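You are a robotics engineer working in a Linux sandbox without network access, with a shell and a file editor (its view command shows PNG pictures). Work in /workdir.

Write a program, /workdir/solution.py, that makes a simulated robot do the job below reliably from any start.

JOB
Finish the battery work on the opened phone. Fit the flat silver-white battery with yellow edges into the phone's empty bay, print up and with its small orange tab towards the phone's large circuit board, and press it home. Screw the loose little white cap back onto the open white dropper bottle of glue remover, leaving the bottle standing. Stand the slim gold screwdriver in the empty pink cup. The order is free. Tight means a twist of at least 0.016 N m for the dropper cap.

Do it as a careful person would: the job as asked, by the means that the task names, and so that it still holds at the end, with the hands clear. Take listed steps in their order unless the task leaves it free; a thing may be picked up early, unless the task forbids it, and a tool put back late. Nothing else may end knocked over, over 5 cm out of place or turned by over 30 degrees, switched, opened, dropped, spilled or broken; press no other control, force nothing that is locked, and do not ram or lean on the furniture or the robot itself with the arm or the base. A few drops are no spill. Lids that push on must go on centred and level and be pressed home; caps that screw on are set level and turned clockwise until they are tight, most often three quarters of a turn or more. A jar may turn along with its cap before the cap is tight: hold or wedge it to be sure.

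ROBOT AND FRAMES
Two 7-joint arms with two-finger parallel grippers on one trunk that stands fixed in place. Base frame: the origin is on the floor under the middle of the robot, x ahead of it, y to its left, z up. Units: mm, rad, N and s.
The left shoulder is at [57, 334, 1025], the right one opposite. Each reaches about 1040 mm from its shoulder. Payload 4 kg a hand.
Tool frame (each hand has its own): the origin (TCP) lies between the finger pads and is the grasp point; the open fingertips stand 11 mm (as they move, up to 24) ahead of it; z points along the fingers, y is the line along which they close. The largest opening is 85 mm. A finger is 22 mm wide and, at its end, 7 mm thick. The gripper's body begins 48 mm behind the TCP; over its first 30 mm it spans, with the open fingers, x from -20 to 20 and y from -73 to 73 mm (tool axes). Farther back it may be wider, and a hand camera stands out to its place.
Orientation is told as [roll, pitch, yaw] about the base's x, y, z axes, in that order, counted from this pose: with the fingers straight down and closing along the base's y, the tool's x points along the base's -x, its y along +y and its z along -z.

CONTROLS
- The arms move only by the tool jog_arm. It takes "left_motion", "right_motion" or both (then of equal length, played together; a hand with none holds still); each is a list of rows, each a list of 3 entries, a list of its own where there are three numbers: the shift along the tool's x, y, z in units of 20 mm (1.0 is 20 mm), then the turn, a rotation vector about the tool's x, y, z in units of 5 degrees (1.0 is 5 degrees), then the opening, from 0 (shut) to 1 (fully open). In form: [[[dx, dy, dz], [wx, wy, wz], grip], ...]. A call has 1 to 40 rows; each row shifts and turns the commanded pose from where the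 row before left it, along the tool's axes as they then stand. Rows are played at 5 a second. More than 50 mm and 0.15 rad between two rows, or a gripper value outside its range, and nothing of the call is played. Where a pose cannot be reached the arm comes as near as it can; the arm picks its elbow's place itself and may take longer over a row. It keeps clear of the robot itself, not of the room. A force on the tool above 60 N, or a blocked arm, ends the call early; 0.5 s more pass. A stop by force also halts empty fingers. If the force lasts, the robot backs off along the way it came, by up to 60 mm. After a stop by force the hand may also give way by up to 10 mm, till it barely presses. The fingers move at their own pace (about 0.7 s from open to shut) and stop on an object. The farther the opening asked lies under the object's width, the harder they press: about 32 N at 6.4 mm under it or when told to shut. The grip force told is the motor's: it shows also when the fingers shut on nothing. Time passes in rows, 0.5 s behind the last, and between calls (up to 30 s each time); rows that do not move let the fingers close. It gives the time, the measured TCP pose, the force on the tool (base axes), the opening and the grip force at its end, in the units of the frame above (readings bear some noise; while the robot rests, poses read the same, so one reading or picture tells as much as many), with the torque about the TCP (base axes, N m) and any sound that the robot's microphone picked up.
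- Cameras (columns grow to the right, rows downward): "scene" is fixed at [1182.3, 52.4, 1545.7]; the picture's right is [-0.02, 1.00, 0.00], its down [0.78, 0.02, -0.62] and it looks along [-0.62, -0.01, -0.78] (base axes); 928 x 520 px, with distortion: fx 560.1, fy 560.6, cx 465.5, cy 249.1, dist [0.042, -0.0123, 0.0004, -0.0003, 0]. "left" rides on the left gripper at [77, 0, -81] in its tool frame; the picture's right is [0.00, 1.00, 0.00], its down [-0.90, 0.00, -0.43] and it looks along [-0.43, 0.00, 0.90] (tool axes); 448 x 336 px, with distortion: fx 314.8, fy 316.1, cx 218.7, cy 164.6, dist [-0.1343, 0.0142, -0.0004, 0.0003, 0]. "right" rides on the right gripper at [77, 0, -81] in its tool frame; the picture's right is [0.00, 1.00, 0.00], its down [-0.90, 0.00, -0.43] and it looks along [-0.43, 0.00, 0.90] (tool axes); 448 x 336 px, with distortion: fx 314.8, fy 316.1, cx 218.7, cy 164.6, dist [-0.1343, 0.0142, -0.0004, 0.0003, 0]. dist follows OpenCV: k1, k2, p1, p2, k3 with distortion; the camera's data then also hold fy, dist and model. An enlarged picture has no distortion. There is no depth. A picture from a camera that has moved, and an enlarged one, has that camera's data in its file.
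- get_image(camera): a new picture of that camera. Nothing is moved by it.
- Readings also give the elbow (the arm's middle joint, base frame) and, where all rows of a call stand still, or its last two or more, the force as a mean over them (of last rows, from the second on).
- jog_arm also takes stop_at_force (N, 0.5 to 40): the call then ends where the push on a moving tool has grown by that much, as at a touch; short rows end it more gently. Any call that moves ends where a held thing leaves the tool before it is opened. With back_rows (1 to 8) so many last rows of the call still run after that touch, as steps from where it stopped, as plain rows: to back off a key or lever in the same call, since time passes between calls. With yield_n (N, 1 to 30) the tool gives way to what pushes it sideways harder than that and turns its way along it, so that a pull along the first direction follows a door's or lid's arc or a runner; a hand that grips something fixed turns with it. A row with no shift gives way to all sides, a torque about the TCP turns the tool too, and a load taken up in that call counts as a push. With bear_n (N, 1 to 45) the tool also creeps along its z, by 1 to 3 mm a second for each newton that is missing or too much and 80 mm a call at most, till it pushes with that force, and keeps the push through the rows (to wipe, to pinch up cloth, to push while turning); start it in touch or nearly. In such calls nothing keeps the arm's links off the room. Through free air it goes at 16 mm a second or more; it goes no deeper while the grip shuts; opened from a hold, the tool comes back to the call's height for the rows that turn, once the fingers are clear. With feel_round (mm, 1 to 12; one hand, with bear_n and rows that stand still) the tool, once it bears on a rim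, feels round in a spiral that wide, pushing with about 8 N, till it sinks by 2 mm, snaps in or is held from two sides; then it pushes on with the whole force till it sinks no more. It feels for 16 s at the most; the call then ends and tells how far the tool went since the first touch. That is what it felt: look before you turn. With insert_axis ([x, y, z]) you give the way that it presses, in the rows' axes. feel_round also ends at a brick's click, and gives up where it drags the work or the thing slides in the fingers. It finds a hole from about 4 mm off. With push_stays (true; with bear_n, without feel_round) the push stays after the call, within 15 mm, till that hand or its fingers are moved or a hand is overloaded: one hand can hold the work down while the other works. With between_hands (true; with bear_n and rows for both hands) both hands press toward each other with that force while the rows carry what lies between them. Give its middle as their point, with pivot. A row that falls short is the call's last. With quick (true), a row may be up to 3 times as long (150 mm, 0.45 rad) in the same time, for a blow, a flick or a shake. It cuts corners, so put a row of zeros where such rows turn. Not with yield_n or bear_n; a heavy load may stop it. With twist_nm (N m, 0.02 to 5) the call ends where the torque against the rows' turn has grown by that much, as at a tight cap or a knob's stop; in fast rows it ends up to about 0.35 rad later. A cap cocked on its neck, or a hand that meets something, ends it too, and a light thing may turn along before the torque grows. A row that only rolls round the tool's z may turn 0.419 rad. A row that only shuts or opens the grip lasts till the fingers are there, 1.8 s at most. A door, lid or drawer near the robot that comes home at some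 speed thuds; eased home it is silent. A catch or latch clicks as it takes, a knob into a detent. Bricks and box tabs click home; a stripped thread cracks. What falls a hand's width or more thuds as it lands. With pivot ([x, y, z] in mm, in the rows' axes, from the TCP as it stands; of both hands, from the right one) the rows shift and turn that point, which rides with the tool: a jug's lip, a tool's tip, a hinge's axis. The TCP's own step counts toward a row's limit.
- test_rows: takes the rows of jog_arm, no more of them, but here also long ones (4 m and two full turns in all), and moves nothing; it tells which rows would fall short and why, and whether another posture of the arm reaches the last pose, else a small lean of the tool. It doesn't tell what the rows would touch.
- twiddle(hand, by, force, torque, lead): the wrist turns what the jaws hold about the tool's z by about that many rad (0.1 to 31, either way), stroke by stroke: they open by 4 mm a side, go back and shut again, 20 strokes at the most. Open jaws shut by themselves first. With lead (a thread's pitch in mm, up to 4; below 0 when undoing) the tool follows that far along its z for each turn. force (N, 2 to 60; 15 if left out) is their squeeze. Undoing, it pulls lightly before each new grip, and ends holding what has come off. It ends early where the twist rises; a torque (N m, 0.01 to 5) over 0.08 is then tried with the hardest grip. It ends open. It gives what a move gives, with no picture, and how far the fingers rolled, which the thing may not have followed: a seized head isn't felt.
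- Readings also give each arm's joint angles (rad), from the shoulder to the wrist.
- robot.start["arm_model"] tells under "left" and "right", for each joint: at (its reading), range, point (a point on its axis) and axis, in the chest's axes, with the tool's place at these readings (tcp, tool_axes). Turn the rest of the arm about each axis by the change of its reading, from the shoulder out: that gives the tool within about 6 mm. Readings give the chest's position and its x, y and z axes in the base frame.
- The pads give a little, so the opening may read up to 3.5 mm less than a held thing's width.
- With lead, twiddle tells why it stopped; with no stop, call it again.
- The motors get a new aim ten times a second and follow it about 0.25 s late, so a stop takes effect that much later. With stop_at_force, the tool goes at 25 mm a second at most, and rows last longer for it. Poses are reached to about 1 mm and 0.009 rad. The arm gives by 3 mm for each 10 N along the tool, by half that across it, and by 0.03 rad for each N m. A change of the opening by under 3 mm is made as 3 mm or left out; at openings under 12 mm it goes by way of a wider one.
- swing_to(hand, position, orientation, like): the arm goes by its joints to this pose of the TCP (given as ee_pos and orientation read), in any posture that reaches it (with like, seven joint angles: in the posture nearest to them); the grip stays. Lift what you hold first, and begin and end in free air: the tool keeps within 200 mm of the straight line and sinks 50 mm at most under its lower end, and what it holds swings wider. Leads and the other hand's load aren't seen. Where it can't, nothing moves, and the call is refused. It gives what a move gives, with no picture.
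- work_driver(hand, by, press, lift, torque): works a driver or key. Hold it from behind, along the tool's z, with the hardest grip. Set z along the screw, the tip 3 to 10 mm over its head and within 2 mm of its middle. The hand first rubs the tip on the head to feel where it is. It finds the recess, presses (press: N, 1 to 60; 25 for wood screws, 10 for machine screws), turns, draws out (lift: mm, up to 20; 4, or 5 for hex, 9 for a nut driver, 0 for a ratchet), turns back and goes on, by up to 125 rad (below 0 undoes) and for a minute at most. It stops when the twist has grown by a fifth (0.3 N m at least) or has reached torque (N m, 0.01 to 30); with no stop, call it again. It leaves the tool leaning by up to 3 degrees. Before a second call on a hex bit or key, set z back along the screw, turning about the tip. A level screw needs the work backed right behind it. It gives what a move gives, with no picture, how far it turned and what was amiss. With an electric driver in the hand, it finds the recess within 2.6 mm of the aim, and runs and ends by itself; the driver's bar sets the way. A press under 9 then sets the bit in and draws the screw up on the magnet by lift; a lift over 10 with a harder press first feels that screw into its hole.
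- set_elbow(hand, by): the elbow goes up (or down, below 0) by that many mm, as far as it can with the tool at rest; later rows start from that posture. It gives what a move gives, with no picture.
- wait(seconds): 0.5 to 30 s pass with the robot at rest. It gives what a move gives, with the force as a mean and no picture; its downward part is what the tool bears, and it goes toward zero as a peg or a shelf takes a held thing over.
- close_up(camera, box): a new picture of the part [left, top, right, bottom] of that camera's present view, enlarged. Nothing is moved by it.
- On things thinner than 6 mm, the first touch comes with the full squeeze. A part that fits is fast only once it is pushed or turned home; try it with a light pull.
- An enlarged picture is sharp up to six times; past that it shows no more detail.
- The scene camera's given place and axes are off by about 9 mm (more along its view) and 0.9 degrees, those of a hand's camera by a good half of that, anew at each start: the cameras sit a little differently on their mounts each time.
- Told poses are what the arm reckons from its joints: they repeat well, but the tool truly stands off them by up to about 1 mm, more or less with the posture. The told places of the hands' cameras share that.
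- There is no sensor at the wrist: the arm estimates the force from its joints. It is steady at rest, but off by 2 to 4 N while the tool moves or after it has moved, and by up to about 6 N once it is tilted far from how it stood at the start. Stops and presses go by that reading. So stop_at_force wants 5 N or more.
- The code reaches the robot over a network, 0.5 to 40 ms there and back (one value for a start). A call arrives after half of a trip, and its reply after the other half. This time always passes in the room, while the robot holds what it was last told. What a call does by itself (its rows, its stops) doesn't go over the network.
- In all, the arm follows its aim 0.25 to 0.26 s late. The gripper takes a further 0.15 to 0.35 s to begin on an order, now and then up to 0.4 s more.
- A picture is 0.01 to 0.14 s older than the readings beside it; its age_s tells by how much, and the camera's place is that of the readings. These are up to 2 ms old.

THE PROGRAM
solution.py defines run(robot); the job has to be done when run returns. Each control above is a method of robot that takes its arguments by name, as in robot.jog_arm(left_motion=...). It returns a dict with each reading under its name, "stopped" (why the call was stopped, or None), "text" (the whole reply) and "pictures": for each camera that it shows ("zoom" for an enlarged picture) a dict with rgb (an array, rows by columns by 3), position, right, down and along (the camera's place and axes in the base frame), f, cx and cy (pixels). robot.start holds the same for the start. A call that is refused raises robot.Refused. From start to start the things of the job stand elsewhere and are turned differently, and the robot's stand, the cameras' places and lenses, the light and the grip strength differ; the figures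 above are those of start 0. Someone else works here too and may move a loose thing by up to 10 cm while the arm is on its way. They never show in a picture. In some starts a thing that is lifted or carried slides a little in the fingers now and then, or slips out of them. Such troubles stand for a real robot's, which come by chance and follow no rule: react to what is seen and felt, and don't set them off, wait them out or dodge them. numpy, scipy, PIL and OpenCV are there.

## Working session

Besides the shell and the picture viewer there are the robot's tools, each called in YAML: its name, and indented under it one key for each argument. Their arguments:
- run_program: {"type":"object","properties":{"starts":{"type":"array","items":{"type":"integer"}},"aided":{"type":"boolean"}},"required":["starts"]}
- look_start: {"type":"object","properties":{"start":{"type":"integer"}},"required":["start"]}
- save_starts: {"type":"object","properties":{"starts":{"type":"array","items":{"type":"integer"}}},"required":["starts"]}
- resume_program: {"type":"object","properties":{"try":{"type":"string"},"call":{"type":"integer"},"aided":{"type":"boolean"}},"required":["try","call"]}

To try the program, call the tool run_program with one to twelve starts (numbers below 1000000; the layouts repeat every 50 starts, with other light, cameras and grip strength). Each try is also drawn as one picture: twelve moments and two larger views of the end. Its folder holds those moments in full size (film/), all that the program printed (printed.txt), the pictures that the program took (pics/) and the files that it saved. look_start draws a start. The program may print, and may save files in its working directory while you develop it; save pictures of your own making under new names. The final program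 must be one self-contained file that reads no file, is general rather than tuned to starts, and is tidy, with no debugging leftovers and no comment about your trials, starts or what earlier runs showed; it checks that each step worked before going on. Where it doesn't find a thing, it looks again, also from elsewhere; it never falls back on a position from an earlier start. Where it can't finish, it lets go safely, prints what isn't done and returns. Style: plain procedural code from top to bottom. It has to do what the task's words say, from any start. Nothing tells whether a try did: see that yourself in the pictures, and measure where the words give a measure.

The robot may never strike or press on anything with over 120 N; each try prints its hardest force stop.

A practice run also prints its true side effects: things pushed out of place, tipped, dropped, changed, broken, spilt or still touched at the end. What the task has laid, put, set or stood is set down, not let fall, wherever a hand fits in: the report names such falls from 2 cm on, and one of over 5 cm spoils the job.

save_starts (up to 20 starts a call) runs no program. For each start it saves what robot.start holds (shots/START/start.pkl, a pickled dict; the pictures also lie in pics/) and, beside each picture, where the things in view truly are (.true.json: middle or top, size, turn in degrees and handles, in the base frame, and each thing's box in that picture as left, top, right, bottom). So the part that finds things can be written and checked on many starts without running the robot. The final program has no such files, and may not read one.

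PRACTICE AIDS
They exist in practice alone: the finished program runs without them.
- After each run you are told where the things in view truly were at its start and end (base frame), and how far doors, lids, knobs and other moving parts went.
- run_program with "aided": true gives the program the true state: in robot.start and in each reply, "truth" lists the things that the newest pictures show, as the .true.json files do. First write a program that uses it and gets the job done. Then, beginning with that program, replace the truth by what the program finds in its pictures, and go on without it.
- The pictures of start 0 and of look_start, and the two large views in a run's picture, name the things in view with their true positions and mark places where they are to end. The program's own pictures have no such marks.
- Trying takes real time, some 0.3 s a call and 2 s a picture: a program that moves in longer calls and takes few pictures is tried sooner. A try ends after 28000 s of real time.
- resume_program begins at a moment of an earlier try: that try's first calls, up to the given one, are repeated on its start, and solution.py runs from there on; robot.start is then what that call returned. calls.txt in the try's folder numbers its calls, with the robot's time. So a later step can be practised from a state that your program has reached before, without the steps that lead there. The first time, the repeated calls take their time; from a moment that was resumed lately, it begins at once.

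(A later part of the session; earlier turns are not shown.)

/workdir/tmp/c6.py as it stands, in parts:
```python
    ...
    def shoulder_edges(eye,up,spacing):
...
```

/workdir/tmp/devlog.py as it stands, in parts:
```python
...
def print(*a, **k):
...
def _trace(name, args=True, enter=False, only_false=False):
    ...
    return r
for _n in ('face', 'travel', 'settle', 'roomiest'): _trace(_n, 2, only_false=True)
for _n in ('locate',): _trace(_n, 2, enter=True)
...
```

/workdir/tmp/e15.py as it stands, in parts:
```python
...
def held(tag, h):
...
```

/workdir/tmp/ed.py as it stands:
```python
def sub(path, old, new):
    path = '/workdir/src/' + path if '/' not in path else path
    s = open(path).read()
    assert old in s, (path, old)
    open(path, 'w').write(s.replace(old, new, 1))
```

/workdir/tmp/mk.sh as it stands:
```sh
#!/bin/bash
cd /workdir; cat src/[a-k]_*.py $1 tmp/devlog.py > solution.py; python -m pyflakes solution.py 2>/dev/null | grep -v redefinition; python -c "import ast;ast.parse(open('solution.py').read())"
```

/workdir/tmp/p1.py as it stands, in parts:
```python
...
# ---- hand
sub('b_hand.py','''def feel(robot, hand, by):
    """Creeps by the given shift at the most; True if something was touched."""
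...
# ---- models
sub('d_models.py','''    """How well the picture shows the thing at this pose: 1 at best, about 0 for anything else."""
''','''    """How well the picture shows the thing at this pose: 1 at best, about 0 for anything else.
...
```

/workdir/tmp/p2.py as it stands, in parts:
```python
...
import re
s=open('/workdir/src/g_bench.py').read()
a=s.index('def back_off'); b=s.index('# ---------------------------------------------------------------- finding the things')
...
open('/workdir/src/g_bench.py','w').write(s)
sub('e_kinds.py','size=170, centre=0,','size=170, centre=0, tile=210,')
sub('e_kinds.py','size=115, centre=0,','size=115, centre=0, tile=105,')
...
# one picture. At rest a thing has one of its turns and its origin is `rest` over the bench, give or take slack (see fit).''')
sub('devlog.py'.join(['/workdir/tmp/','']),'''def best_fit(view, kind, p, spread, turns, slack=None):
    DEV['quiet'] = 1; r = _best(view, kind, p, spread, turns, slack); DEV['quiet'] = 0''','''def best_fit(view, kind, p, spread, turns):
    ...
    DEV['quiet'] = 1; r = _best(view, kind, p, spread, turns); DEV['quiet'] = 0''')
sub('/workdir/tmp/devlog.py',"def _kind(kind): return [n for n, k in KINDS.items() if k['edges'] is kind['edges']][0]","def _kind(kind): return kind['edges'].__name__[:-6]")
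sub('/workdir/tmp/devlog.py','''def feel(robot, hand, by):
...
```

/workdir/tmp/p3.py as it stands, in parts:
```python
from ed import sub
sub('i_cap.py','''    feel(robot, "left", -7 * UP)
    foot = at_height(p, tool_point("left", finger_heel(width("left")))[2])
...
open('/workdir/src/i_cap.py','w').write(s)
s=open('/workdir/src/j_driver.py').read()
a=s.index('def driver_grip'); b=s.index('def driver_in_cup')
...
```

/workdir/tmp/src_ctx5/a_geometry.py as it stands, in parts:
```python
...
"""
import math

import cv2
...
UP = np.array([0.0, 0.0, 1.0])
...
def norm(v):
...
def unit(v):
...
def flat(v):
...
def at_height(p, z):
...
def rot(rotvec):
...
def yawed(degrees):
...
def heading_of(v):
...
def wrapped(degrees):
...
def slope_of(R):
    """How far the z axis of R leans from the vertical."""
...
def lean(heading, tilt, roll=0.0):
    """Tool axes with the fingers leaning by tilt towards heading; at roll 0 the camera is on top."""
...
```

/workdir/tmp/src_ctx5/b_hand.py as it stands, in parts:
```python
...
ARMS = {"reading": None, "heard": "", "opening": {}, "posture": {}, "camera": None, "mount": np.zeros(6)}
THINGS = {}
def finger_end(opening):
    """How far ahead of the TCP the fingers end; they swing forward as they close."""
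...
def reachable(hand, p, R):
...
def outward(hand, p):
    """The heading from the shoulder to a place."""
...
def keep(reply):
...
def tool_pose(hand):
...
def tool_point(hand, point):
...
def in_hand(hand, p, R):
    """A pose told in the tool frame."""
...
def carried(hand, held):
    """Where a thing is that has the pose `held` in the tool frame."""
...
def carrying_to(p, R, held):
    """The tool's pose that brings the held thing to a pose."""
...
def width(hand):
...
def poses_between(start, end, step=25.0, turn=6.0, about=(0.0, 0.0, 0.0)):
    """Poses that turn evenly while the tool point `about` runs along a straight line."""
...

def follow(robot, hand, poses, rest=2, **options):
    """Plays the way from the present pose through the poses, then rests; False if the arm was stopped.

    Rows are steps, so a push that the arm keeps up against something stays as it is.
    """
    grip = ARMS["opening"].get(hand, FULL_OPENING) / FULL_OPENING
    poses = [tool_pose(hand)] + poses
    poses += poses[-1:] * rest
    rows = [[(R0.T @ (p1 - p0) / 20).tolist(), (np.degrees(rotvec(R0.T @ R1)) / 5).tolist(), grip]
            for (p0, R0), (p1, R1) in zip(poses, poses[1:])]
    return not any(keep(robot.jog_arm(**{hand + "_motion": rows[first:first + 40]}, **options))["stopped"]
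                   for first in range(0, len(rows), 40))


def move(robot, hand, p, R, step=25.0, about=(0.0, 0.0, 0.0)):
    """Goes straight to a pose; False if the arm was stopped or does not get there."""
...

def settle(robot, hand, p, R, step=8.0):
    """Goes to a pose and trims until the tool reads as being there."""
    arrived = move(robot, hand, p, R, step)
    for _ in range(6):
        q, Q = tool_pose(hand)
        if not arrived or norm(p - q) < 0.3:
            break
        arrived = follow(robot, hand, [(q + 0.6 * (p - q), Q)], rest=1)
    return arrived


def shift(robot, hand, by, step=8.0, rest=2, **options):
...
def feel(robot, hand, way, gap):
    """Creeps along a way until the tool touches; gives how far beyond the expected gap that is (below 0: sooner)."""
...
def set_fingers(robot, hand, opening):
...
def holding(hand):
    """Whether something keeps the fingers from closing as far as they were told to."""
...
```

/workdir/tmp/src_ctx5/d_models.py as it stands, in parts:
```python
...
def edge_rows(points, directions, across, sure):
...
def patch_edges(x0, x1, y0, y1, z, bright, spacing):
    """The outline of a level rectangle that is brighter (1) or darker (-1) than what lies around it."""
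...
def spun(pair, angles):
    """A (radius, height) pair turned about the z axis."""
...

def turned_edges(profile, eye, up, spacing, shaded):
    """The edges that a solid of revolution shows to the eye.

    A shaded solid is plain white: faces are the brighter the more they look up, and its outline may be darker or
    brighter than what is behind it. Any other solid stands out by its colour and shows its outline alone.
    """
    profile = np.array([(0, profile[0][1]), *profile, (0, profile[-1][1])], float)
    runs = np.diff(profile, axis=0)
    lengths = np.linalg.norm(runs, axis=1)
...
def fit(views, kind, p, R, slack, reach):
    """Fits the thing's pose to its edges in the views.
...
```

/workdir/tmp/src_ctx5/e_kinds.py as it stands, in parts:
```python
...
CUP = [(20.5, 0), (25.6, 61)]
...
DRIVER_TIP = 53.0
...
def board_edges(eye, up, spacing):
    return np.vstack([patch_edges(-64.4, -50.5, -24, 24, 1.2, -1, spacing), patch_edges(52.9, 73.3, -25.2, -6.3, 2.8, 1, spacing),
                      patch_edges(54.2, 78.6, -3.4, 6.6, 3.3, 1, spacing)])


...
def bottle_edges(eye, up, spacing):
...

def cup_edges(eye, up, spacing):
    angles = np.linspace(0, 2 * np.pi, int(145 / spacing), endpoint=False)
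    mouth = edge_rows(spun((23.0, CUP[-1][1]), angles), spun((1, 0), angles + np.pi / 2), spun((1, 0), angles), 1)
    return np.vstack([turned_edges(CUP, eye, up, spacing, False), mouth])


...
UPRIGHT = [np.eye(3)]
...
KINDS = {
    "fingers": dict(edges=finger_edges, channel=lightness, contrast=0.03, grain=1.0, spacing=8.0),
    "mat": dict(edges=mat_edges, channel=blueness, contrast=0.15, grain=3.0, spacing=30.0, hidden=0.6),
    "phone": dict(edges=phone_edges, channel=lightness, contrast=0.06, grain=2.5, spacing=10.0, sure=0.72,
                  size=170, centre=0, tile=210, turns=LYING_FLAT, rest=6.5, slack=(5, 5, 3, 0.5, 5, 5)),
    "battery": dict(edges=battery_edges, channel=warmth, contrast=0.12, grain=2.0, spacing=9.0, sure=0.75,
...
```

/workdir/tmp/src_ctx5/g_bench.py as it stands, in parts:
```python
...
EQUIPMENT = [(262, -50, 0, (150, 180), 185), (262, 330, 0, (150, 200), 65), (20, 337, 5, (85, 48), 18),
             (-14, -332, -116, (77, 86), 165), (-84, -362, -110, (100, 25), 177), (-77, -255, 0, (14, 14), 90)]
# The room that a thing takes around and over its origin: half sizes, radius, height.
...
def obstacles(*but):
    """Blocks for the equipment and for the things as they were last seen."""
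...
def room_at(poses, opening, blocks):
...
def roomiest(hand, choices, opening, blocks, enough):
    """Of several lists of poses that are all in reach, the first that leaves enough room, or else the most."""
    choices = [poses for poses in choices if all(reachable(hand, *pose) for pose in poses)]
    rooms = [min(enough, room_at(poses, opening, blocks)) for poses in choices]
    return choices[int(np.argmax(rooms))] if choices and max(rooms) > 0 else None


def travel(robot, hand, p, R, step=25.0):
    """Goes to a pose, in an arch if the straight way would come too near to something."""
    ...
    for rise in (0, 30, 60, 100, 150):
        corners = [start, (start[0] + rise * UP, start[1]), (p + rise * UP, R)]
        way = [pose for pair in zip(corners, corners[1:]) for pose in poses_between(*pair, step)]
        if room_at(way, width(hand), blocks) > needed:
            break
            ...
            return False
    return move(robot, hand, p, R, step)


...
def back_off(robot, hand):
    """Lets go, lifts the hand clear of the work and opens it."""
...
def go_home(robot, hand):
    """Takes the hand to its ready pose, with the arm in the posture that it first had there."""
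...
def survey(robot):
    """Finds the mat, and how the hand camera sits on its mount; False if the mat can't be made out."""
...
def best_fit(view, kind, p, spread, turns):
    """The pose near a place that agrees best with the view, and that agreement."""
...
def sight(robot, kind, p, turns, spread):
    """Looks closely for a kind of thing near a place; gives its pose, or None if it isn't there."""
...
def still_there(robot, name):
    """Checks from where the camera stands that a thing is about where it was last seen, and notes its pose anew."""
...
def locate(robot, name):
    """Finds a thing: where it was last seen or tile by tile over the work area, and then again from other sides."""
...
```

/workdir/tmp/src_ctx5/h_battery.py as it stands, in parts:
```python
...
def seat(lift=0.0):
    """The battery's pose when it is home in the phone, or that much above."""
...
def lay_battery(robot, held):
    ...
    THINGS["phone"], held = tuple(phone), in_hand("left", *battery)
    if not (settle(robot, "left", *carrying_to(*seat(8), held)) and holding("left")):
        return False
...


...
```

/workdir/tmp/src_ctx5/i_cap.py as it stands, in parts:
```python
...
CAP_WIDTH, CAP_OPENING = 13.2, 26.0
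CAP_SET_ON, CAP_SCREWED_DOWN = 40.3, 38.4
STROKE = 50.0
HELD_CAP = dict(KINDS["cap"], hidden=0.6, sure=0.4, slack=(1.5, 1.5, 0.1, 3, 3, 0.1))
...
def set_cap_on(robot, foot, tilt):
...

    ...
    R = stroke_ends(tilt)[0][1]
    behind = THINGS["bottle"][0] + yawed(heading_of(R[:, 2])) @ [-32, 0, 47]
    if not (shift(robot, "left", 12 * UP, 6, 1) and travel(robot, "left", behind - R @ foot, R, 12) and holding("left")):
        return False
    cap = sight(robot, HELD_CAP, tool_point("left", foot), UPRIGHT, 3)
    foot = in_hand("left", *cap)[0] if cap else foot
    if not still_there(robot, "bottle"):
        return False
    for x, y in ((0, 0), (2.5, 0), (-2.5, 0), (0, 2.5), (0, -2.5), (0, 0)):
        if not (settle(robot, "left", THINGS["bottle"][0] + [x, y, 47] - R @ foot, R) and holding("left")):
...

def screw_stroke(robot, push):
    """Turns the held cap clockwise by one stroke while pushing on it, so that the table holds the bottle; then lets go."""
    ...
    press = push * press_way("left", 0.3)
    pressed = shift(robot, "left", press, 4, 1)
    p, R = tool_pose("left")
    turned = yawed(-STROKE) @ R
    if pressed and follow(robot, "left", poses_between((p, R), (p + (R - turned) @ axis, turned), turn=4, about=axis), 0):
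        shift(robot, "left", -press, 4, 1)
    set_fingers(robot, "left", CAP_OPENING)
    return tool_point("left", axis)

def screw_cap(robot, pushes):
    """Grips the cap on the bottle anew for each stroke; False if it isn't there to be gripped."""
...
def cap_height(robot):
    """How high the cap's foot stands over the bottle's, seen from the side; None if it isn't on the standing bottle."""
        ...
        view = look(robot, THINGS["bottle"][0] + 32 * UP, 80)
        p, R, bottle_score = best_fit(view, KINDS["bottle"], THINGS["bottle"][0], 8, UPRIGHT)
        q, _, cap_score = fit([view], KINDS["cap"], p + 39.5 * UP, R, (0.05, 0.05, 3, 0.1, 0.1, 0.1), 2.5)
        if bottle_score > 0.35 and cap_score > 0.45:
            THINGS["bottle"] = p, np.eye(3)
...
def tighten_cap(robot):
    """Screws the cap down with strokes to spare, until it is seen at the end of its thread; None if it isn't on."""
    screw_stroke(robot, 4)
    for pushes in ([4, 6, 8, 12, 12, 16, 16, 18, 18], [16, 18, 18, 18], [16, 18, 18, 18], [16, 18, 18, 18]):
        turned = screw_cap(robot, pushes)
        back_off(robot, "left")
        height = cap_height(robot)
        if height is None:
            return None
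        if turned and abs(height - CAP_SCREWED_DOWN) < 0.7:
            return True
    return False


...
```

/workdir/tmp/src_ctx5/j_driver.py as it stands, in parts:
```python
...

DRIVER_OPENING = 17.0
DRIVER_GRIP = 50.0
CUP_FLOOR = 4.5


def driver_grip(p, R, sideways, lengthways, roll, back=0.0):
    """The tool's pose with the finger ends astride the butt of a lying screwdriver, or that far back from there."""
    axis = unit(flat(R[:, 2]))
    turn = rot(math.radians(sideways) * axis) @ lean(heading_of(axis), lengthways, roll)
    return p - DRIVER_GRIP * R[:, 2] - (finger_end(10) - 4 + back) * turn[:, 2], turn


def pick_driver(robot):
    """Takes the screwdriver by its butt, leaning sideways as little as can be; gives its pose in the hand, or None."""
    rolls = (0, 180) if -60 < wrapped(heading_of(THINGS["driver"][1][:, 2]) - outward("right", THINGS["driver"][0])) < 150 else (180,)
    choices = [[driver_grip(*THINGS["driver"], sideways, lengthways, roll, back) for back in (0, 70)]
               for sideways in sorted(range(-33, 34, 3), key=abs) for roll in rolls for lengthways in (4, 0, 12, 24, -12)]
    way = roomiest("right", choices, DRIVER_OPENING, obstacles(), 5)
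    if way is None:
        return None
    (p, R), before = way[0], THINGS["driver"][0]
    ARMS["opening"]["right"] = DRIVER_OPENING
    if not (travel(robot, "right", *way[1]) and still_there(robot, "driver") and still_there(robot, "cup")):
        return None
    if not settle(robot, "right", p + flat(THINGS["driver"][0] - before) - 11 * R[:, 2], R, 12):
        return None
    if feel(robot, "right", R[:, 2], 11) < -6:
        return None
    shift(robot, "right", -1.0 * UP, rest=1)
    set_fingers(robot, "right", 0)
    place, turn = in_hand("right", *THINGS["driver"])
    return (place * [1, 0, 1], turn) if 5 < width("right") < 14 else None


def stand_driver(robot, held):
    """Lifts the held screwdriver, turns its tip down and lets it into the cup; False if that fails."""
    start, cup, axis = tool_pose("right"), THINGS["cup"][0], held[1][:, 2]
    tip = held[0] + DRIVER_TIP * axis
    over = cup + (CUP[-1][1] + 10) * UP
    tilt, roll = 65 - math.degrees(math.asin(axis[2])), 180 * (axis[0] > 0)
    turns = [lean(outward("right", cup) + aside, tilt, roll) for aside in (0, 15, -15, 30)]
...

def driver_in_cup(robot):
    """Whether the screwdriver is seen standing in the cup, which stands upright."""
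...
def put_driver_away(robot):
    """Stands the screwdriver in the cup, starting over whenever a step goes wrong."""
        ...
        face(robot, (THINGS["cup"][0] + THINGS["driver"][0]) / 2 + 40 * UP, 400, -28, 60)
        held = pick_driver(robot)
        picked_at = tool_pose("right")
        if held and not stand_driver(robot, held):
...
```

```bash
cd /workdir && cat > tmp/p4.py <<'EOF'
import sys; sys.path.insert(0,'/workdir/tmp')
from ed import sub
sub('e_kinds.py','''    return np.vstack([patch_edges(-64.4, -50.5, -24, 24, 1.2, -1, spacing), patch_edges(52.9, 73.3, -25.2, -6.3, 2.8, 1, spacing),
                      patch_edges(54.2, 78.6, -3.4, 6.6, 3.3, 1, spacing)])
''','''    """The small board, and the shields, chips and lens of the main board."""
    return np.vstack([patch_edges(-64.4, -50.5, -24, 24, 1.2, -1, spacing), patch_edges(52.9, 73.3, -25.2, -6.3, 2.8, 1, spacing),
                      patch_edges(54.2, 78.6, -3.4, 6.6, 3.3, 1, spacing), patch_edges(61.2, 69.2, -2.6, 4.3, 3.3, -1, spacing / 2),
                      patch_edges(79.2, 87, -19.5, -11.6, 2.8, -1, spacing / 2), hole_edges((82.3, 21.7, 3.3), 2.9, spacing / 2.2)])
''')
sub('e_kinds.py','''    angles = np.linspace(0, 2 * np.pi, int(145 / spacing), endpoint=False)
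    mouth = edge_rows(spun((23.0, CUP[-1][1]), angles), spun((1, 0), angles + np.pi / 2), spun((1, 0), angles), 1)
    return np.vstack([turned_edges(CUP, eye, up, spacing, False), mouth])
''','''    return np.vstack([turned_edges(CUP, eye, up, spacing, False), hole_edges(CUP[-1][1] * UP, 23.0, spacing)])
''')
sub('e_kinds.py','''def cup_edges(''','''def shoulder_edges(eye, up, spacing):
    """The edges of the bottle that tell its height when it wears the cap."""
    edges = bottle_edges(eye, up, spacing)
    return edges[(edges[:, 2] > 2) & (edges[:, 2] < np.where(edges[:, 9] > 0, 30, 27))]


def cup_edges(''')
sub('d_models.py','''def turned_edges(''','''def hole_edges(middle, radius, spacing):
    """The outline of a level disc that is darker than what lies around it."""
    angles = np.linspace(0, 2 * np.pi, int(2 * np.pi * radius / spacing), endpoint=False)
    return edge_rows(middle + spun((radius, 0), angles), spun((1, 0), angles + np.pi / 2), spun((1, 0), angles), 1)


def turned_edges(''')
sub('b_hand.py','''def settle(robot, hand, p, R, step=8.0):''','''def settle(robot, hand, p, R, step=8.0, within=0.5):''')
sub('b_hand.py','''    for _ in range(6):
        q, Q = tool_pose(hand)
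        if not arrived or norm(p - q) < 0.3:''','''    for _ in range(5):
        q, Q = tool_pose(hand)
        if not arrived or norm(p - q) < within:''')
sub('b_hand.py','''def follow(robot''','''def poses_through(corners, **options):
    return [pose for pair in zip(corners, corners[1:]) for pose in poses_between(*pair, **options)]


def follow(robot''')
sub('h_battery.py','''*carrying_to(*seat(8), held)) and''','''*carrying_to(*seat(8), held), within=0.3) and''')
sub('g_bench.py','''    choices = [poses for poses in choices if all(reachable(hand, *pose) for pose in poses)]
    rooms = [min(enough, room_at(poses, opening, blocks)) for poses in choices]
    return choices[int(np.argmax(rooms))] if choices and max(rooms) > 0 else None
''','''    best, most = None, 0.0
    for poses in choices:
        room = room_at(poses, opening, blocks) if all(reachable(hand, *pose) for pose in poses) else 0.0
        if room > most:
            best, most = poses, room
        if room >= enough:
            break
    return best
''')
sub('g_bench.py','''def travel(robot, hand, p, R, step=25.0):''','''def travel(robot, hand, p, R, step=25.0, about=(0.0, 0.0, 0.0)):''')
sub('g_bench.py','''        corners = [start, (start[0] + rise * UP, start[1]), (p + rise * UP, R)]
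        way = [pose for pair in zip(corners, corners[1:]) for pose in poses_between(*pair, step)]
''','''        way = poses_through([start, (start[0] + rise * UP, start[1]), (p + rise * UP, R)], step=step, about=about)
''')
sub('g_bench.py','''    return move(robot, hand, p, R, step)
''','''    return move(robot, hand, p, R, step, about)
''')
EOF
python tmp/p4.py; cat tmp/c7.py | head -40; cat tmp/e16.py | head -30
```

```text
from off import *
for name,L in logs('025_start4'):
    vs=[l for l in L if l['tag']=='survey']; mat=L[10]['things']['mat']
    ims=[]
    for l in (vs[6],vs[1]):
        xs=np.arange(200,-130,-0.8); ys=np.arange(400,-280,-0.8)
        g=np.stack(np.broadcast_arrays(xs[:,None],ys[None,:],4.0),-1)@mat[1].T+mat[0]
        im=sample(l['view']['rgb'],project(l['view'],g))[...,::-1].astype(np.uint8).copy()
        for x in range(-100,200,50): cv2.putText(im,str(x),(0,int((200-x)/0.8)),0,0.4,(0,0,255),1); cv2.line(im,(20,int((200-x)/0.8)),(850,int((200-x)/0.8)),(0,255,0),1)
        for y in range(-250,400,50): cv2.putText(im,str(y),(int((400-y)/0.8)-8,10),0,0.4,(0,0,255),1); cv2.line(im,(int((400-y)/0.8),12),(int((400-y)/0.8),440),(0,255,0),1)
        ims.append(im)
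    mont(ims,'m1.png',2,1.0)

def run(robot):
    keep(robot.start); ARMS["opening"]["left"]=0.0
    p,R=tool_pose("left")
    def T(tag):
        r=robot.get_image(camera="left")
        print(tag, tool_pose("left")[0]-p, ARMS["reading"]["left_ft_force"], [(t['name'][-6:],t['centre'],t['tilt']) for t in r['truth'] if t['name'] in ('dropper cap','glue remover bottle') and t['centre'][0]<1000])
        return [t for t in r['truth'] if t['name']=='glue remover bottle'][0]['centre'][2]
    z=T('start')
    for d in (7,5.5,4.5,3.5,2.5,1.5):
        settle(robot,"left",p+[0,d,0],R)
        feel(robot,"left",-18*UP)
        T('down %s'%d)
        settle(robot,"left",p+[0,d,0],R)
        if T('up')>z+1.5: break
```

```bash
cd /workdir && cat > tmp/p5.py <<'EOF'
import sys; sys.path.insert(0,'/workdir/tmp')
from ed import sub
sub('i_cap.py','''    behind = THINGS["bottle"][0] + yawed(heading_of(R[:, 2])) @ [-32, 0, 47]
    if not (shift(robot, "left", 12 * UP, 6, 1) and travel(robot, "left", behind - R @ foot, R, 12) and holding("left")):
        return False
    cap = sight(robot, HELD_CAP, tool_point("left", foot), UPRIGHT, 3)
    foot = in_hand("left", *cap)[0] if cap else foot
    if not still_there(robot, "bottle"):
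        return False
''','''    behind = THINGS["bottle"][0] + yawed(heading_of(R[:, 2])) @ [-38, 0, 47]
    if not (shift(robot, "left", 10 * UP, 6, 1) and travel(robot, "left", behind - R @ foot, R, 15) and holding("left")):
        return False
    cap = sight(robot, HELD_CAP, tool_point("left", foot), UPRIGHT, 3)
    foot = in_hand("left", *cap)[0] if cap else foot
    if not still_there(robot, "bottle"):
        return False
''')
sub('i_cap.py','''    pressed = shift(robot, "left", press, 4, 1)
    p, R = tool_pose("left")
    turned = yawed(-STROKE) @ R
    if pressed and follow(robot, "left", poses_between((p, R), (p + (R - turned) @ axis, turned), turn=4, about=axis), 0):
        shift(robot, "left", -press, 4, 1)
''','''    turned = yawed(-STROKE) @ R
    q = p + (R - turned) @ axis
    corners = [(p, R), (p + press, R), (p + press, R), (q + press, turned), (q + press, turned), (q, turned)]
    follow(robot, "left", poses_through(corners, step=4, turn=4, about=axis), 0)
''')
sub('i_cap.py','''        p, R, bottle_score = best_fit(view, KINDS["bottle"], THINGS["bottle"][0], 8, UPRIGHT)
        q, _, cap_score = fit([view], KINDS["cap"], p + 39.5 * UP, R, (0.05, 0.05, 3, 0.1, 0.1, 0.1), 2.5)
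        if bottle_score > 0.35 and cap_score > 0.45:''','''        p, R, bottle_score = best_fit(view, dict(KINDS["bottle"], edges=shoulder_edges), THINGS["bottle"][0], 8, UPRIGHT)
        q, _, cap_score = fit([view], KINDS["cap"], p + 39 * UP, R, (0.05, 0.05, 3, 0.1, 0.1, 0.1), 2.5)
        if bottle_score > 0.45 and cap_score > 0.45:''')
sub('i_cap.py','''    """Screws the cap down with strokes to spare, until it is seen at the end of its thread; None if it isn't on."""
    screw_stroke(robot, 4)
    for pushes in ([4, 6, 8, 12, 12, 16, 16, 18, 18], [16, 18, 18, 18], [16, 18, 18, 18], [16, 18, 18, 18]):
        turned = screw_cap(robot, pushes)
        back_off(robot, "left")
        height = cap_height(robot)
        if height is None:
            return None
        if turned and abs(height - CAP_SCREWED_DOWN) < 0.7:
            return True
    return False
''','''    """Screws the cap down until it is seen at the end of its thread, and then pulls it tight; None if it isn't on."""
    screw_stroke(robot, 4)
    down = False
    for pushes in [[4, 6, 8, 12, 12, 16, 16]] + [[18, 18, 18]] * 5:
        turned = screw_cap(robot, pushes)
        back_off(robot, "left")
        height = cap_height(robot)
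        if height is None:
            return None
        was_down, down = down, abs(height - CAP_SCREWED_DOWN) < 0.5
        if was_down and turned and down:
            return True
    return False
''')
sub('i_cap.py','''CAP_SET_ON, CAP_SCREWED_DOWN = 40.3, 38.4''','''CAP_SET_ON, CAP_SCREWED_DOWN = 40.3, 38.3''')
sub('g_bench.py','''             (-14, -332, -116, (77, 86), 165),''','''             (63, 31, 0, (40, 81), 9), (-14, -332, -116, (77, 86), 165),''')
EOF
python tmp/p5.py; grep -n "EQUIPMENT = " -A3 src/g_bench.py; python - <<'EOF'
import json,glob
for f in glob.glob('/workdir/shots/1/pics/*scene*.true.json'):
    for t in json.load(open(f))['things']: print(t)
EOF
```

```text
11:EQUIPMENT = [(262, -50, 0, (150, 180), 185), (262, 330, 0, (150, 200), 65), (20, 337, 5, (85, 48), 18),
12-             (63, 31, 0, (40, 81), 9), (-14, -332, -116, (77, 86), 165), (-84, -362, -110, (100, 25), 177), (-77, -255, 0, (14, 14), 90)]
13-# The room that a thing takes around and over its origin: half sizes, radius, height.
14-BULK = {"phone": [((88, 37), 0, 11)], "cap": [((0, 0), 7, 21)], "cup": [((0, 0), 26, 61)],
{'name': 'opened phone', 'centre': [851.0, -37.0, 772.0], 'size': [75.0, 162.0, 7.0], 'yaw': -99.0, 'tilt': 4, 'foot_top_z': [763.0, 781.0], 'box': [471, 344, 585, 446]}
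{'name': 'glue remover bottle', 'centre': [864.0, 225.0, 779.0], 'size': [23.0, 23.0, 38.0], 'yaw': 62.0, 'tilt': 0, 'foot_top_z': [760.0, 798.0], 'box': [603, 262, 620, 283]}
{'name': 'precision screwdriver', 'centre': [775.0, -153.0, 767.0], 'size': [12.0, 12.0, 106.0], 'yaw': 0.0, 'tilt': 90, 'foot_top_z': [760.0, 775.0], 'box': [412, 399, 460, 464]}
{'name': 'cup', 'top': [825.0, -160.0, 767.0], 'size': [27.0, 27.0], 'yaw': -90.0}
{'name': 'temperature down key', 'centre': [793.0, -273.0, 868.0], 'handles': [[792.0, -272.0, 868.0]], 'moves': 'slides', 'axis': [0.91, -0.41, 0.0], 'now': -0.0, 'shut_open': [0.0, 2.0]}
{'name': 'temperature up key', 'centre': [783.0, -295.0, 868.0], 'handles': [[782.0, -294.0, 868.0]], 'moves': 'slides', 'axis': [0.91, -0.41, 0.0], 'now': -0.0, 'shut_open': [0.0, 2.0]}
{'name': 'air flow dial', 'centre': [783.0, -282.0, 834.0], 'handles': [[782.0, -281.0, 834.0]], 'moves': 'turns', 'axis': [0.91, -0.41, 0.0], 'pivot': [789.0, -284.0, 834.0], 'now': 120.0, 'shut_open': [0.0, 240.0]}
{'name': 'hot air handpiece', 'centre': [780.0, -389.0, 854.0], 'size': [45.0, 45.0, 234.0], 'yaw': -108.0, 'tilt': 57, 'foot_top_z': [769.0, 939.0], 'box': [272, 501, 314, 523]}
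{'name': 'pen cup', 'centre': [825.0, -160.0, 793.0], 'size': [51.0, 50.0, 60.0], 'yaw': -90.0, 'tilt': 0, 'foot_top_z': [763.0, 823.0], 'box': [445, 421, 485, 470]}
{'name': 'charging port board', 'centre': [782.0, -26.0, 768.0], 'size': [48.0, 14.0, 2.0], 'yaw': -99.0, 'tilt': 4, 'foot_top_z': [766.0, 770.0], 'box': [476, 349, 504, 376]}
{'name': 'glue wad', 'centre': [831.0, -194.0, 763.0], 'size': [16.0, 30.0, 8.0], 'yaw': -91.0, 'tilt': 7, 'foot_top_z': [757.0, 769.0], 'box': [447, 469, 465, 488]}
{'name': 'near clamp screw', 'centre': [786.0, 293.0, 772.0], 'handles': [[783.0, 293.0, 772.0]], 'moves': 'turns', 'axis': [0.99, 0.13, 0.0], 'pivot': [798.0, 295.0, 772.0], 'now': -0.0, 'shut_open': [-3240.0, 3240.0], 'box': [582, 222, 594, 232]}
{'name': 'hot air station', 'centre': [838.0, -351.0, 843.0], 'size': [153.0, 196.0, 167.0], 'yaw': -114.0, 'tilt': 0, 'foot_top_z': [760.0, 927.0], 'box': [315, 471, 428, 523]}
{'name': 'volume key', 'centre': [858.0, -100.0, 764.0], 'size': [14.0, 7.0, 2.0], 'yaw': -90.0, 'tilt': 0, 'foot_top_z': [763.0, 765.0], 'box': [504, 428, 512, 435]}
{'name': 'dropper cap', 'centre': [790.0, 200.0, 770.0], 'size': [14.0, 13.0, 21.0], 'yaw': -90.0, 'tilt': 0, 'foot_top_z': [760.0, 781.0], 'box': [560, 260, 568, 271]}
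{'name': 'earthing lead', 'centre': [744.0, -350.0, 701.0], 'corners': [[768.0, -315.0, 726.0], [750.0, -318.0, 684.0], [731.0, -386.0, 666.0], [738.0, -389.0, 691.0]], 'top_z': 776.0}
```

```bash
cd /workdir && python - <<'EOF'
import sys; sys.path.insert(0,'/workdir/tmp')
from ed import sub
sub('g_bench.py','''             (63, 31, 0, (40, 81), 9), (-14, -332''','''             (-14, -332''')
s=open('/workdir/src/j_driver.py').read()
a=s.index('DRIVER_OPENING = 17.0'); b=s.index('def driver_in_cup')
new='''DRIVER_OPENING = 17.0
CUP_FLOOR = 4.5
# Grips, the best first: how far behind the middle, and the hand's lean across and along the screwdriver.
DRIVER_GRIPS = sorted(itertools.product((50, 40, 30, 20, 10, 0), range(-21, 22, 3), (4, 12, -4, -12, 24, 36)),
                      key=lambda grip: max(abs(grip[1]), 3 * abs(grip[1]) - 30) - grip[0] / 2 + abs(grip[2] - 4) / 4)


def driver_grips(p, R):
    """For each grip the tool's poses with the finger ends astride a lying screwdriver, and drawn back from there."""
    axis = unit(flat(R[:, 2]))
    rolls = [roll for roll in (0, 180) if -100 < wrapped(heading_of(axis) + roll - outward("right", p)) < 165]
    for (behind, across, along), roll in itertools.product(DRIVER_GRIPS, rolls):
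        turn = rot(math.radians(across) * axis) @ lean(heading_of(axis), along, roll)
        sunk = 4 - 11 * math.sin(math.radians(abs(along)))
        yield [(p - behind * R[:, 2] - (finger_end(10) - sunk + back) * turn[:, 2], turn) for back in (0, 70)]


def pick_driver(robot):
    """Takes the screwdriver as near its butt as there is room for; gives its pose in the hand, or None."""
    way = roomiest("right", driver_grips(*THINGS["driver"]), DRIVER_OPENING, obstacles(), 5)
    if way is None:
        return None
    (p, R), before = way[0], THINGS["driver"][0]
    ARMS["opening"]["right"] = DRIVER_OPENING
    if not (travel(robot, "right", *way[1]) and still_there(robot, "driver") and still_there(robot, "cup")):
        return None
    if not settle(robot, "right", p + flat(THINGS["driver"][0] - before) - 11 * R[:, 2], R, 12):
        return None
    if feel(robot, "right", R[:, 2], 11) < -6:
        return None
    shift(robot, "right", -1.0 * UP, rest=1)
    set_fingers(robot, "right", 0)
    place, turn = in_hand("right", *THINGS["driver"])
    return (place * [1, 0, 1], turn) if 5 < width("right") < 14 else None


def ways_into_cup(held):
    """The tool's poses with the held screwdriver's tip over the cup and in it, the deepest first."""
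    cup, axis = THINGS["cup"][0], held[1][:, 2]
    tip = held[0] + DRIVER_TIP * axis
    for short, slope, aside in itertools.product((3, 10, 17, 24, 31), (25, 15, 5), (0, 15, -15, 30)):
        R = lean(outward("right", cup) + aside, 90 - slope - math.degrees(math.asin(axis[2])), 180 * (axis[0] > 0))
        yield [(cup + place - R @ tip, R) for place in ((CUP[-1][1] + 18) * UP, (CUP_FLOOR + short) * UP + 27 * flat(R @ axis))]


def stand_driver(robot, held):
    """Lifts the held screwdriver, turns its tip down and lets it into the cup; False if that fails."""
    way = roomiest("right", ways_into_cup(held), 30, obstacles(), 4)
    if not (way and shift(robot, "right", (CUP[-1][1] + 12) * UP, 20, 0) and
            travel(robot, "right", *way[0], 20, held[0] + DRIVER_TIP * held[1][:, 2]) and holding("right")):
        return False
    p, R = carried("right", held)
    seen = sight(robot, dict(KINDS["driver"], sure=0.45, slack=(6, 1.5, 6, 8, 8, 0.1)), p, [R], 6)
    way = still_there(robot, "cup") and roomiest("right", ways_into_cup(in_hand("right", *seen) if seen else held), 30, obstacles(), 4)
    if not (way and move(robot, "right", *way[0], 12)):
        return False
    move(robot, "right", *way[1], 10)
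    set_fingers(robot, "right", 30)
    shift(robot, "right", -50 * way[1][1][:, 2])
    return True


'''
open('/workdir/src/j_driver.py','w').write(s[:a]+new+s[b:])
sub('a_geometry.py','import math\n','import itertools\nimport math\n')
EOF
cat > tmp/c4.py <<'EOF'
from off import *
import json
exec(open('/workdir/src/j_driver.py').read())
def setup(k):
    T={}
    for f in glob.glob('/workdir/shots/%d/pics/*.true.json'%k):
        for t in json.load(open(f))['things']: T[t['name']]=t
    ph=np.array(T['opened phone']['centre']); o=ph-[851,-37,772]
    cupc=T.get('pen cup',{}).get('centre') or T.get('cup',{}).get('top')
    THINGS.clear(); THINGS['mat']=np.array([851,-24,762.5])+o,yawed(2)
    THINGS['phone']=ph+[-12,1,-3],yawed(-9)
    if cupc is not None: THINGS['cup']=at_height(cupc,762.5),np.eye(3)
    THINGS['driver']=np.array([775,-153,767.3])+o,yawed(90)@rot([0,math.pi/2,0])
    return o,cupc
def choice():
    ch=list(driver_grips(*THINGS['driver'])); n=len(ch)//len(DRIVER_GRIPS)
    way=roomiest('right',ch,DRIVER_OPENING,obstacles(),5)
    if way is None: return None,None
    i=[j for j,c in enumerate(ch) if c is way][0]
    return way,(DRIVER_GRIPS[i//n],round(wrapped(heading_of(way[0][1][:,0])-outward('right',way[0][0]))))
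if __name__=='__main__':
  for k in range(40):
    o,cupc=setup(k)
    t=time.time(); way,key=choice()
    p,R=way[0]; held=(R.T@(THINGS['driver'][0]-p),R.T@THINGS['driver'][1])
    w2=roomiest('right',ways_into_cup(held),30,obstacles(),4) if cupc is not None else None
    print(k,o[:2],None if cupc is None else (np.array(cupc)-o)[:2],key,'room %.1f'%room_at(way,17,obstacles()),'%.1fs'%(time.time()-t), w2 and (round(slope_of(-w2[1][1])), round(room_at(w2,30,obstacles()))))
EOF
cd tmp && python c4.py
```

```text
0 [ 0. 50.] [ 856. -157.] ((50, -9, -4), 75) room 14.2 0.0s (69, 8)
1 [0. 0.] [ 825. -160.] ((50, -15, -4), 79) room 6.8 0.1s (69, 20)
2 [ 50. -50.] [ 857. -143.] ((50, -15, -4), 83) room 14.9 0.1s (69, 30)
3 [ 50. -50.] [ 825. -160.] ((50, -15, -4), 83) room 6.8 0.1s (69, 25)
4 [0. 0.] [ 825. -160.] ((50, -15, -4), 79) room 6.8 0.1s (69, 20)
5 [ 0. 50.] [ 825. -160.] ((50, -15, -4), 75) room 6.8 0.1s (69, 17)
6 [-50.   0.] [ 825. -160.] ((50, -15, -4), 78) room 6.8 0.2s (69, 20)
7 [50.  0.] [ 825. -160.] ((50, -15, -4), 79) room 6.8 0.0s (69, 21)
8 [ 0. 50.] [ 858. -154.] ((50, -9, -4), 75) room 14.2 0.0s (69, 10)
9 [0. 0.] [ 825. -160.] ((50, -15, -4), 79) room 6.8 0.1s (69, 20)
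10 [  0. -50.] [ 825. -160.] ((50, -15, -4), 83) room 6.8 0.1s (69, 24)
11 [ 0. 50.] [ 825. -160.] ((50, -15, -4), 75) room 6.8 0.1s (69, 17)
12 [ 0. 50.] [ 825. -160.] ((50, -15, -4), 75) room 6.8 0.1s (69, 17)
13 [-50.   0.] [ 825. -160.] ((50, -15, -4), 78) room 6.8 0.2s (69, 20)
14 [0. 0.] [ 862. -160.] ((50, -6, -4), 79) room 15.0 0.0s (69, 9)
15 [50.  0.] [ 825. -160.] ((50, -15, -4), 79) room 6.8 0.0s (69, 21)
16 [-50. -50.] [ 861. -152.] ((50, 0, -4), 83) room 14.6 0.0s (69, 20)
17 [  0. -50.] [ 825. -160.] ((50, -15, -4), 83) room 6.8 0.1s (69, 24)
18 [50. 50.] [ 825. -160.] ((40, -15, 4), 77) room 5.5 0.0s (61, 17)
19 [0. 0.] [ 825. -160.] ((50, -15, -4), 79) room 6.8 0.1s (69, 20)
20 [-50.  50.] [ 825. -160.] ((50, -15, -4), 74) room 6.8 0.2s (69, 16)
21 [-50.   0.] [ 825. -160.] ((50, -15, -4), 78) room 6.8 0.2s (69, 20)
22 [50.  0.] [ 825. -160.] ((50, -15, -4), 79) room 6.8 0.0s (69, 21)
23 [0. 0.] [ 825. -160.] ((50, -15, -4), 79) room 6.8 0.1s (69, 20)
24 [0. 0.] [ 825. -160.] ((50, -15, -4), 79) room 6.8 0.1s (69, 20)
25 [  0. -50.] [ 825. -160.] ((50, -15, -4), 83) room 6.8 0.1s (69, 24)
26 [-50.   0.] [ 825. -160.] ((50, -15, -4), 78) room 6.8 0.2s (69, 20)
27 [0. 0.] [ 842. -158.] ((50, -6, -4), 79) room 11.9 0.0s (69, 17)
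28 [0. 0.] [ 867. -142.] ((50, -6, -4), 79) room 15.0 0.0s (69, 23)
29 [ 50. -50.] [ 825. -160.] ((50, -15, -4), 83) room 6.8 0.1s (69, 25)
30 [0. 0.] [ 825. -160.] ((50, -15, -4), 79) room 6.8 0.1s (69, 20)
31 [  0. -50.] [ 833. -151.] ((50, -6, -4), 83) room 10.6 0.0s (69, 29)
32 [-50.   0.] [ 847. -150.] ((50, 0, -4), 79) room 13.7 0.0s (69, 19)
33 [0. 0.] [ 845. -148.] ((50, -6, -4), 79) room 15.0 0.0s (69, 23)
34 [50.  0.] [ 835. -146.] ((50, -15, -4), 79) room 14.9 0.0s (69, 30)
35 [  0. -50.] [ 852. -157.] ((50, -6, -4), 83) room 15.0 0.0s (69, 18)
36 [50. 50.] [ 848. -148.] ((40, -15, 4), 77) room 6.1 0.0s (61, 20)
37 [0. 0.] [ 855. -150.] ((50, -6, -4), 79) room 15.0 0.0s (69, 19)
38 [-50. -50.] [ 825. -160.] ((50, -15, -4), 82) room 6.8 0.2s (69, 24)
39 [ 50. -50.] [ 825. -160.] ((50, -15, -4), 83) room 6.8 0.1s (69, 25)
```

```bash
cd /workdir && python - <<'EOF'
import sys; sys.path.insert(0,'/workdir/tmp')
from ed import sub
sub('j_driver.py','(4, 12, -4, -12, 24, 36)','(4, 0, -4, 12, -12, 24)')
sub('j_driver.py','''        turn = rot(math.radians(across) * axis) @ lean(heading_of(axis), along, roll)
        sunk = 4 - 11 * math.sin(math.radians(abs(along)))
        yield [(p - behind * R[:, 2] - (finger_end(10) - sunk + back) * turn[:, 2], turn) for back in (0, 70)]
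''','''        turn = rot(math.radians(across) * axis) @ lean(heading_of(axis), along)
        yield [(p - behind * R[:, 2] - turn @ [-along / 3, 0, finger_end(10) - 4 + back], turn @ yawed(roll)) for back in (0, 70)]
''')
EOF
cat > tmp/t_drop.py <<'EOF'


# ---- test harness: lets go on purpose during carries, to exercise the recovery
import random
class Dropper:
    def __init__(s, robot):
        s.r = robot; s.start = robot.start; s.Refused = robot.Refused; s.left = None
    def __getattr__(s, name): return getattr(s.r, name)
    def jog_arm(s, **k):
        key = [a for a in k if a.endswith('_motion')][0]; rows = k[key]
        for i, row in enumerate(rows if s.left is not None else []):
            s.left -= 20 * norm(row[0])
            if s.left < 0:
                s.left = None; w = (width(key[:-7]) + 9) / 85; still = [[0, 0, 0], [0, 0, 0]]
                i = max(0, i - 2)
                tail = (rows[i:i + 4] + [still + [0]] * 4)[:4]
                s.r.jog_arm(**{key: rows[:i] + [r[:2] + [w] for r in tail] + [still + [w]] * 2})
                r = s.r.jog_arm(**{key: [still + [rows[0][2]]] * 5})
                print('DROPPED at', r[key[:-7] + '_ee_pos'])
                return dict(r, stopped='dropped')
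        return s.r.jog_arm(**k)

def run(robot):
    robot = Dropper(robot); keep(robot.start); survey(robot)
    for name in ("phone", "cup"): locate(robot, name)
    go_home(robot, "left")
    drops = [random.uniform(30, 210) for _ in range(3)]
    real = globals()['stand_driver']
    def dropping(robot, held):
        robot.left = drops.pop() if drops else None
        print('will drop after', robot.left)
        r = real(robot, held); robot.left = None
        return r
    globals()['stand_driver'] = dropping
    print('RESULT', put_driver_away(robot))
EOF
python - <<'EOF'
import sys; sys.path.insert(0,'/workdir/tmp')
from ed import sub
sub('j_driver.py','''        held = pick_driver(robot)
''','''        way = roomiest("right", driver_grips(*THINGS["driver"]), DRIVER_OPENING, obstacles(), 5)
        if way is None:
            return False
        held = pick_driver(robot, way)
''')
sub('j_driver.py','''def pick_driver(robot):
    """Takes the screwdriver as near its butt as there is room for; gives its pose in the hand, or None."""
    way = roomiest("right", driver_grips(*THINGS["driver"]), DRIVER_OPENING, obstacles(), 5)
    if way is None:
        return None
''','''def pick_driver(robot, way):
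    """Takes the screwdriver by one of its grips; gives its pose in the hand, or None."""
''')
sub('/workdir/tmp/devlog.py',"for _n in ('face', 'travel', 'settle', 'roomiest'): _trace(_n, 2, only_false=True)","for _n in ('face', 'travel', 'settle'): _trace(_n, 2, only_false=True)\n_trace('roomiest', 1, only_false=True)")
EOF
tmp/mk.sh tmp/t_drop.py; cd tmp; python c4.py | awk '{print $0}' | cut -d']' -f3- | sort | uniq -c | sort -rn | cut -c1-40 | awk '{print $2,$3,$4}' | sort | uniq -c
```

```text
      8 ((50, -12, 0),
      4 ((50, -15, 0),
      7 ((50, -6, 0),
      2 ((50, -9, 0),
      2 ((50, 0, 0),
```

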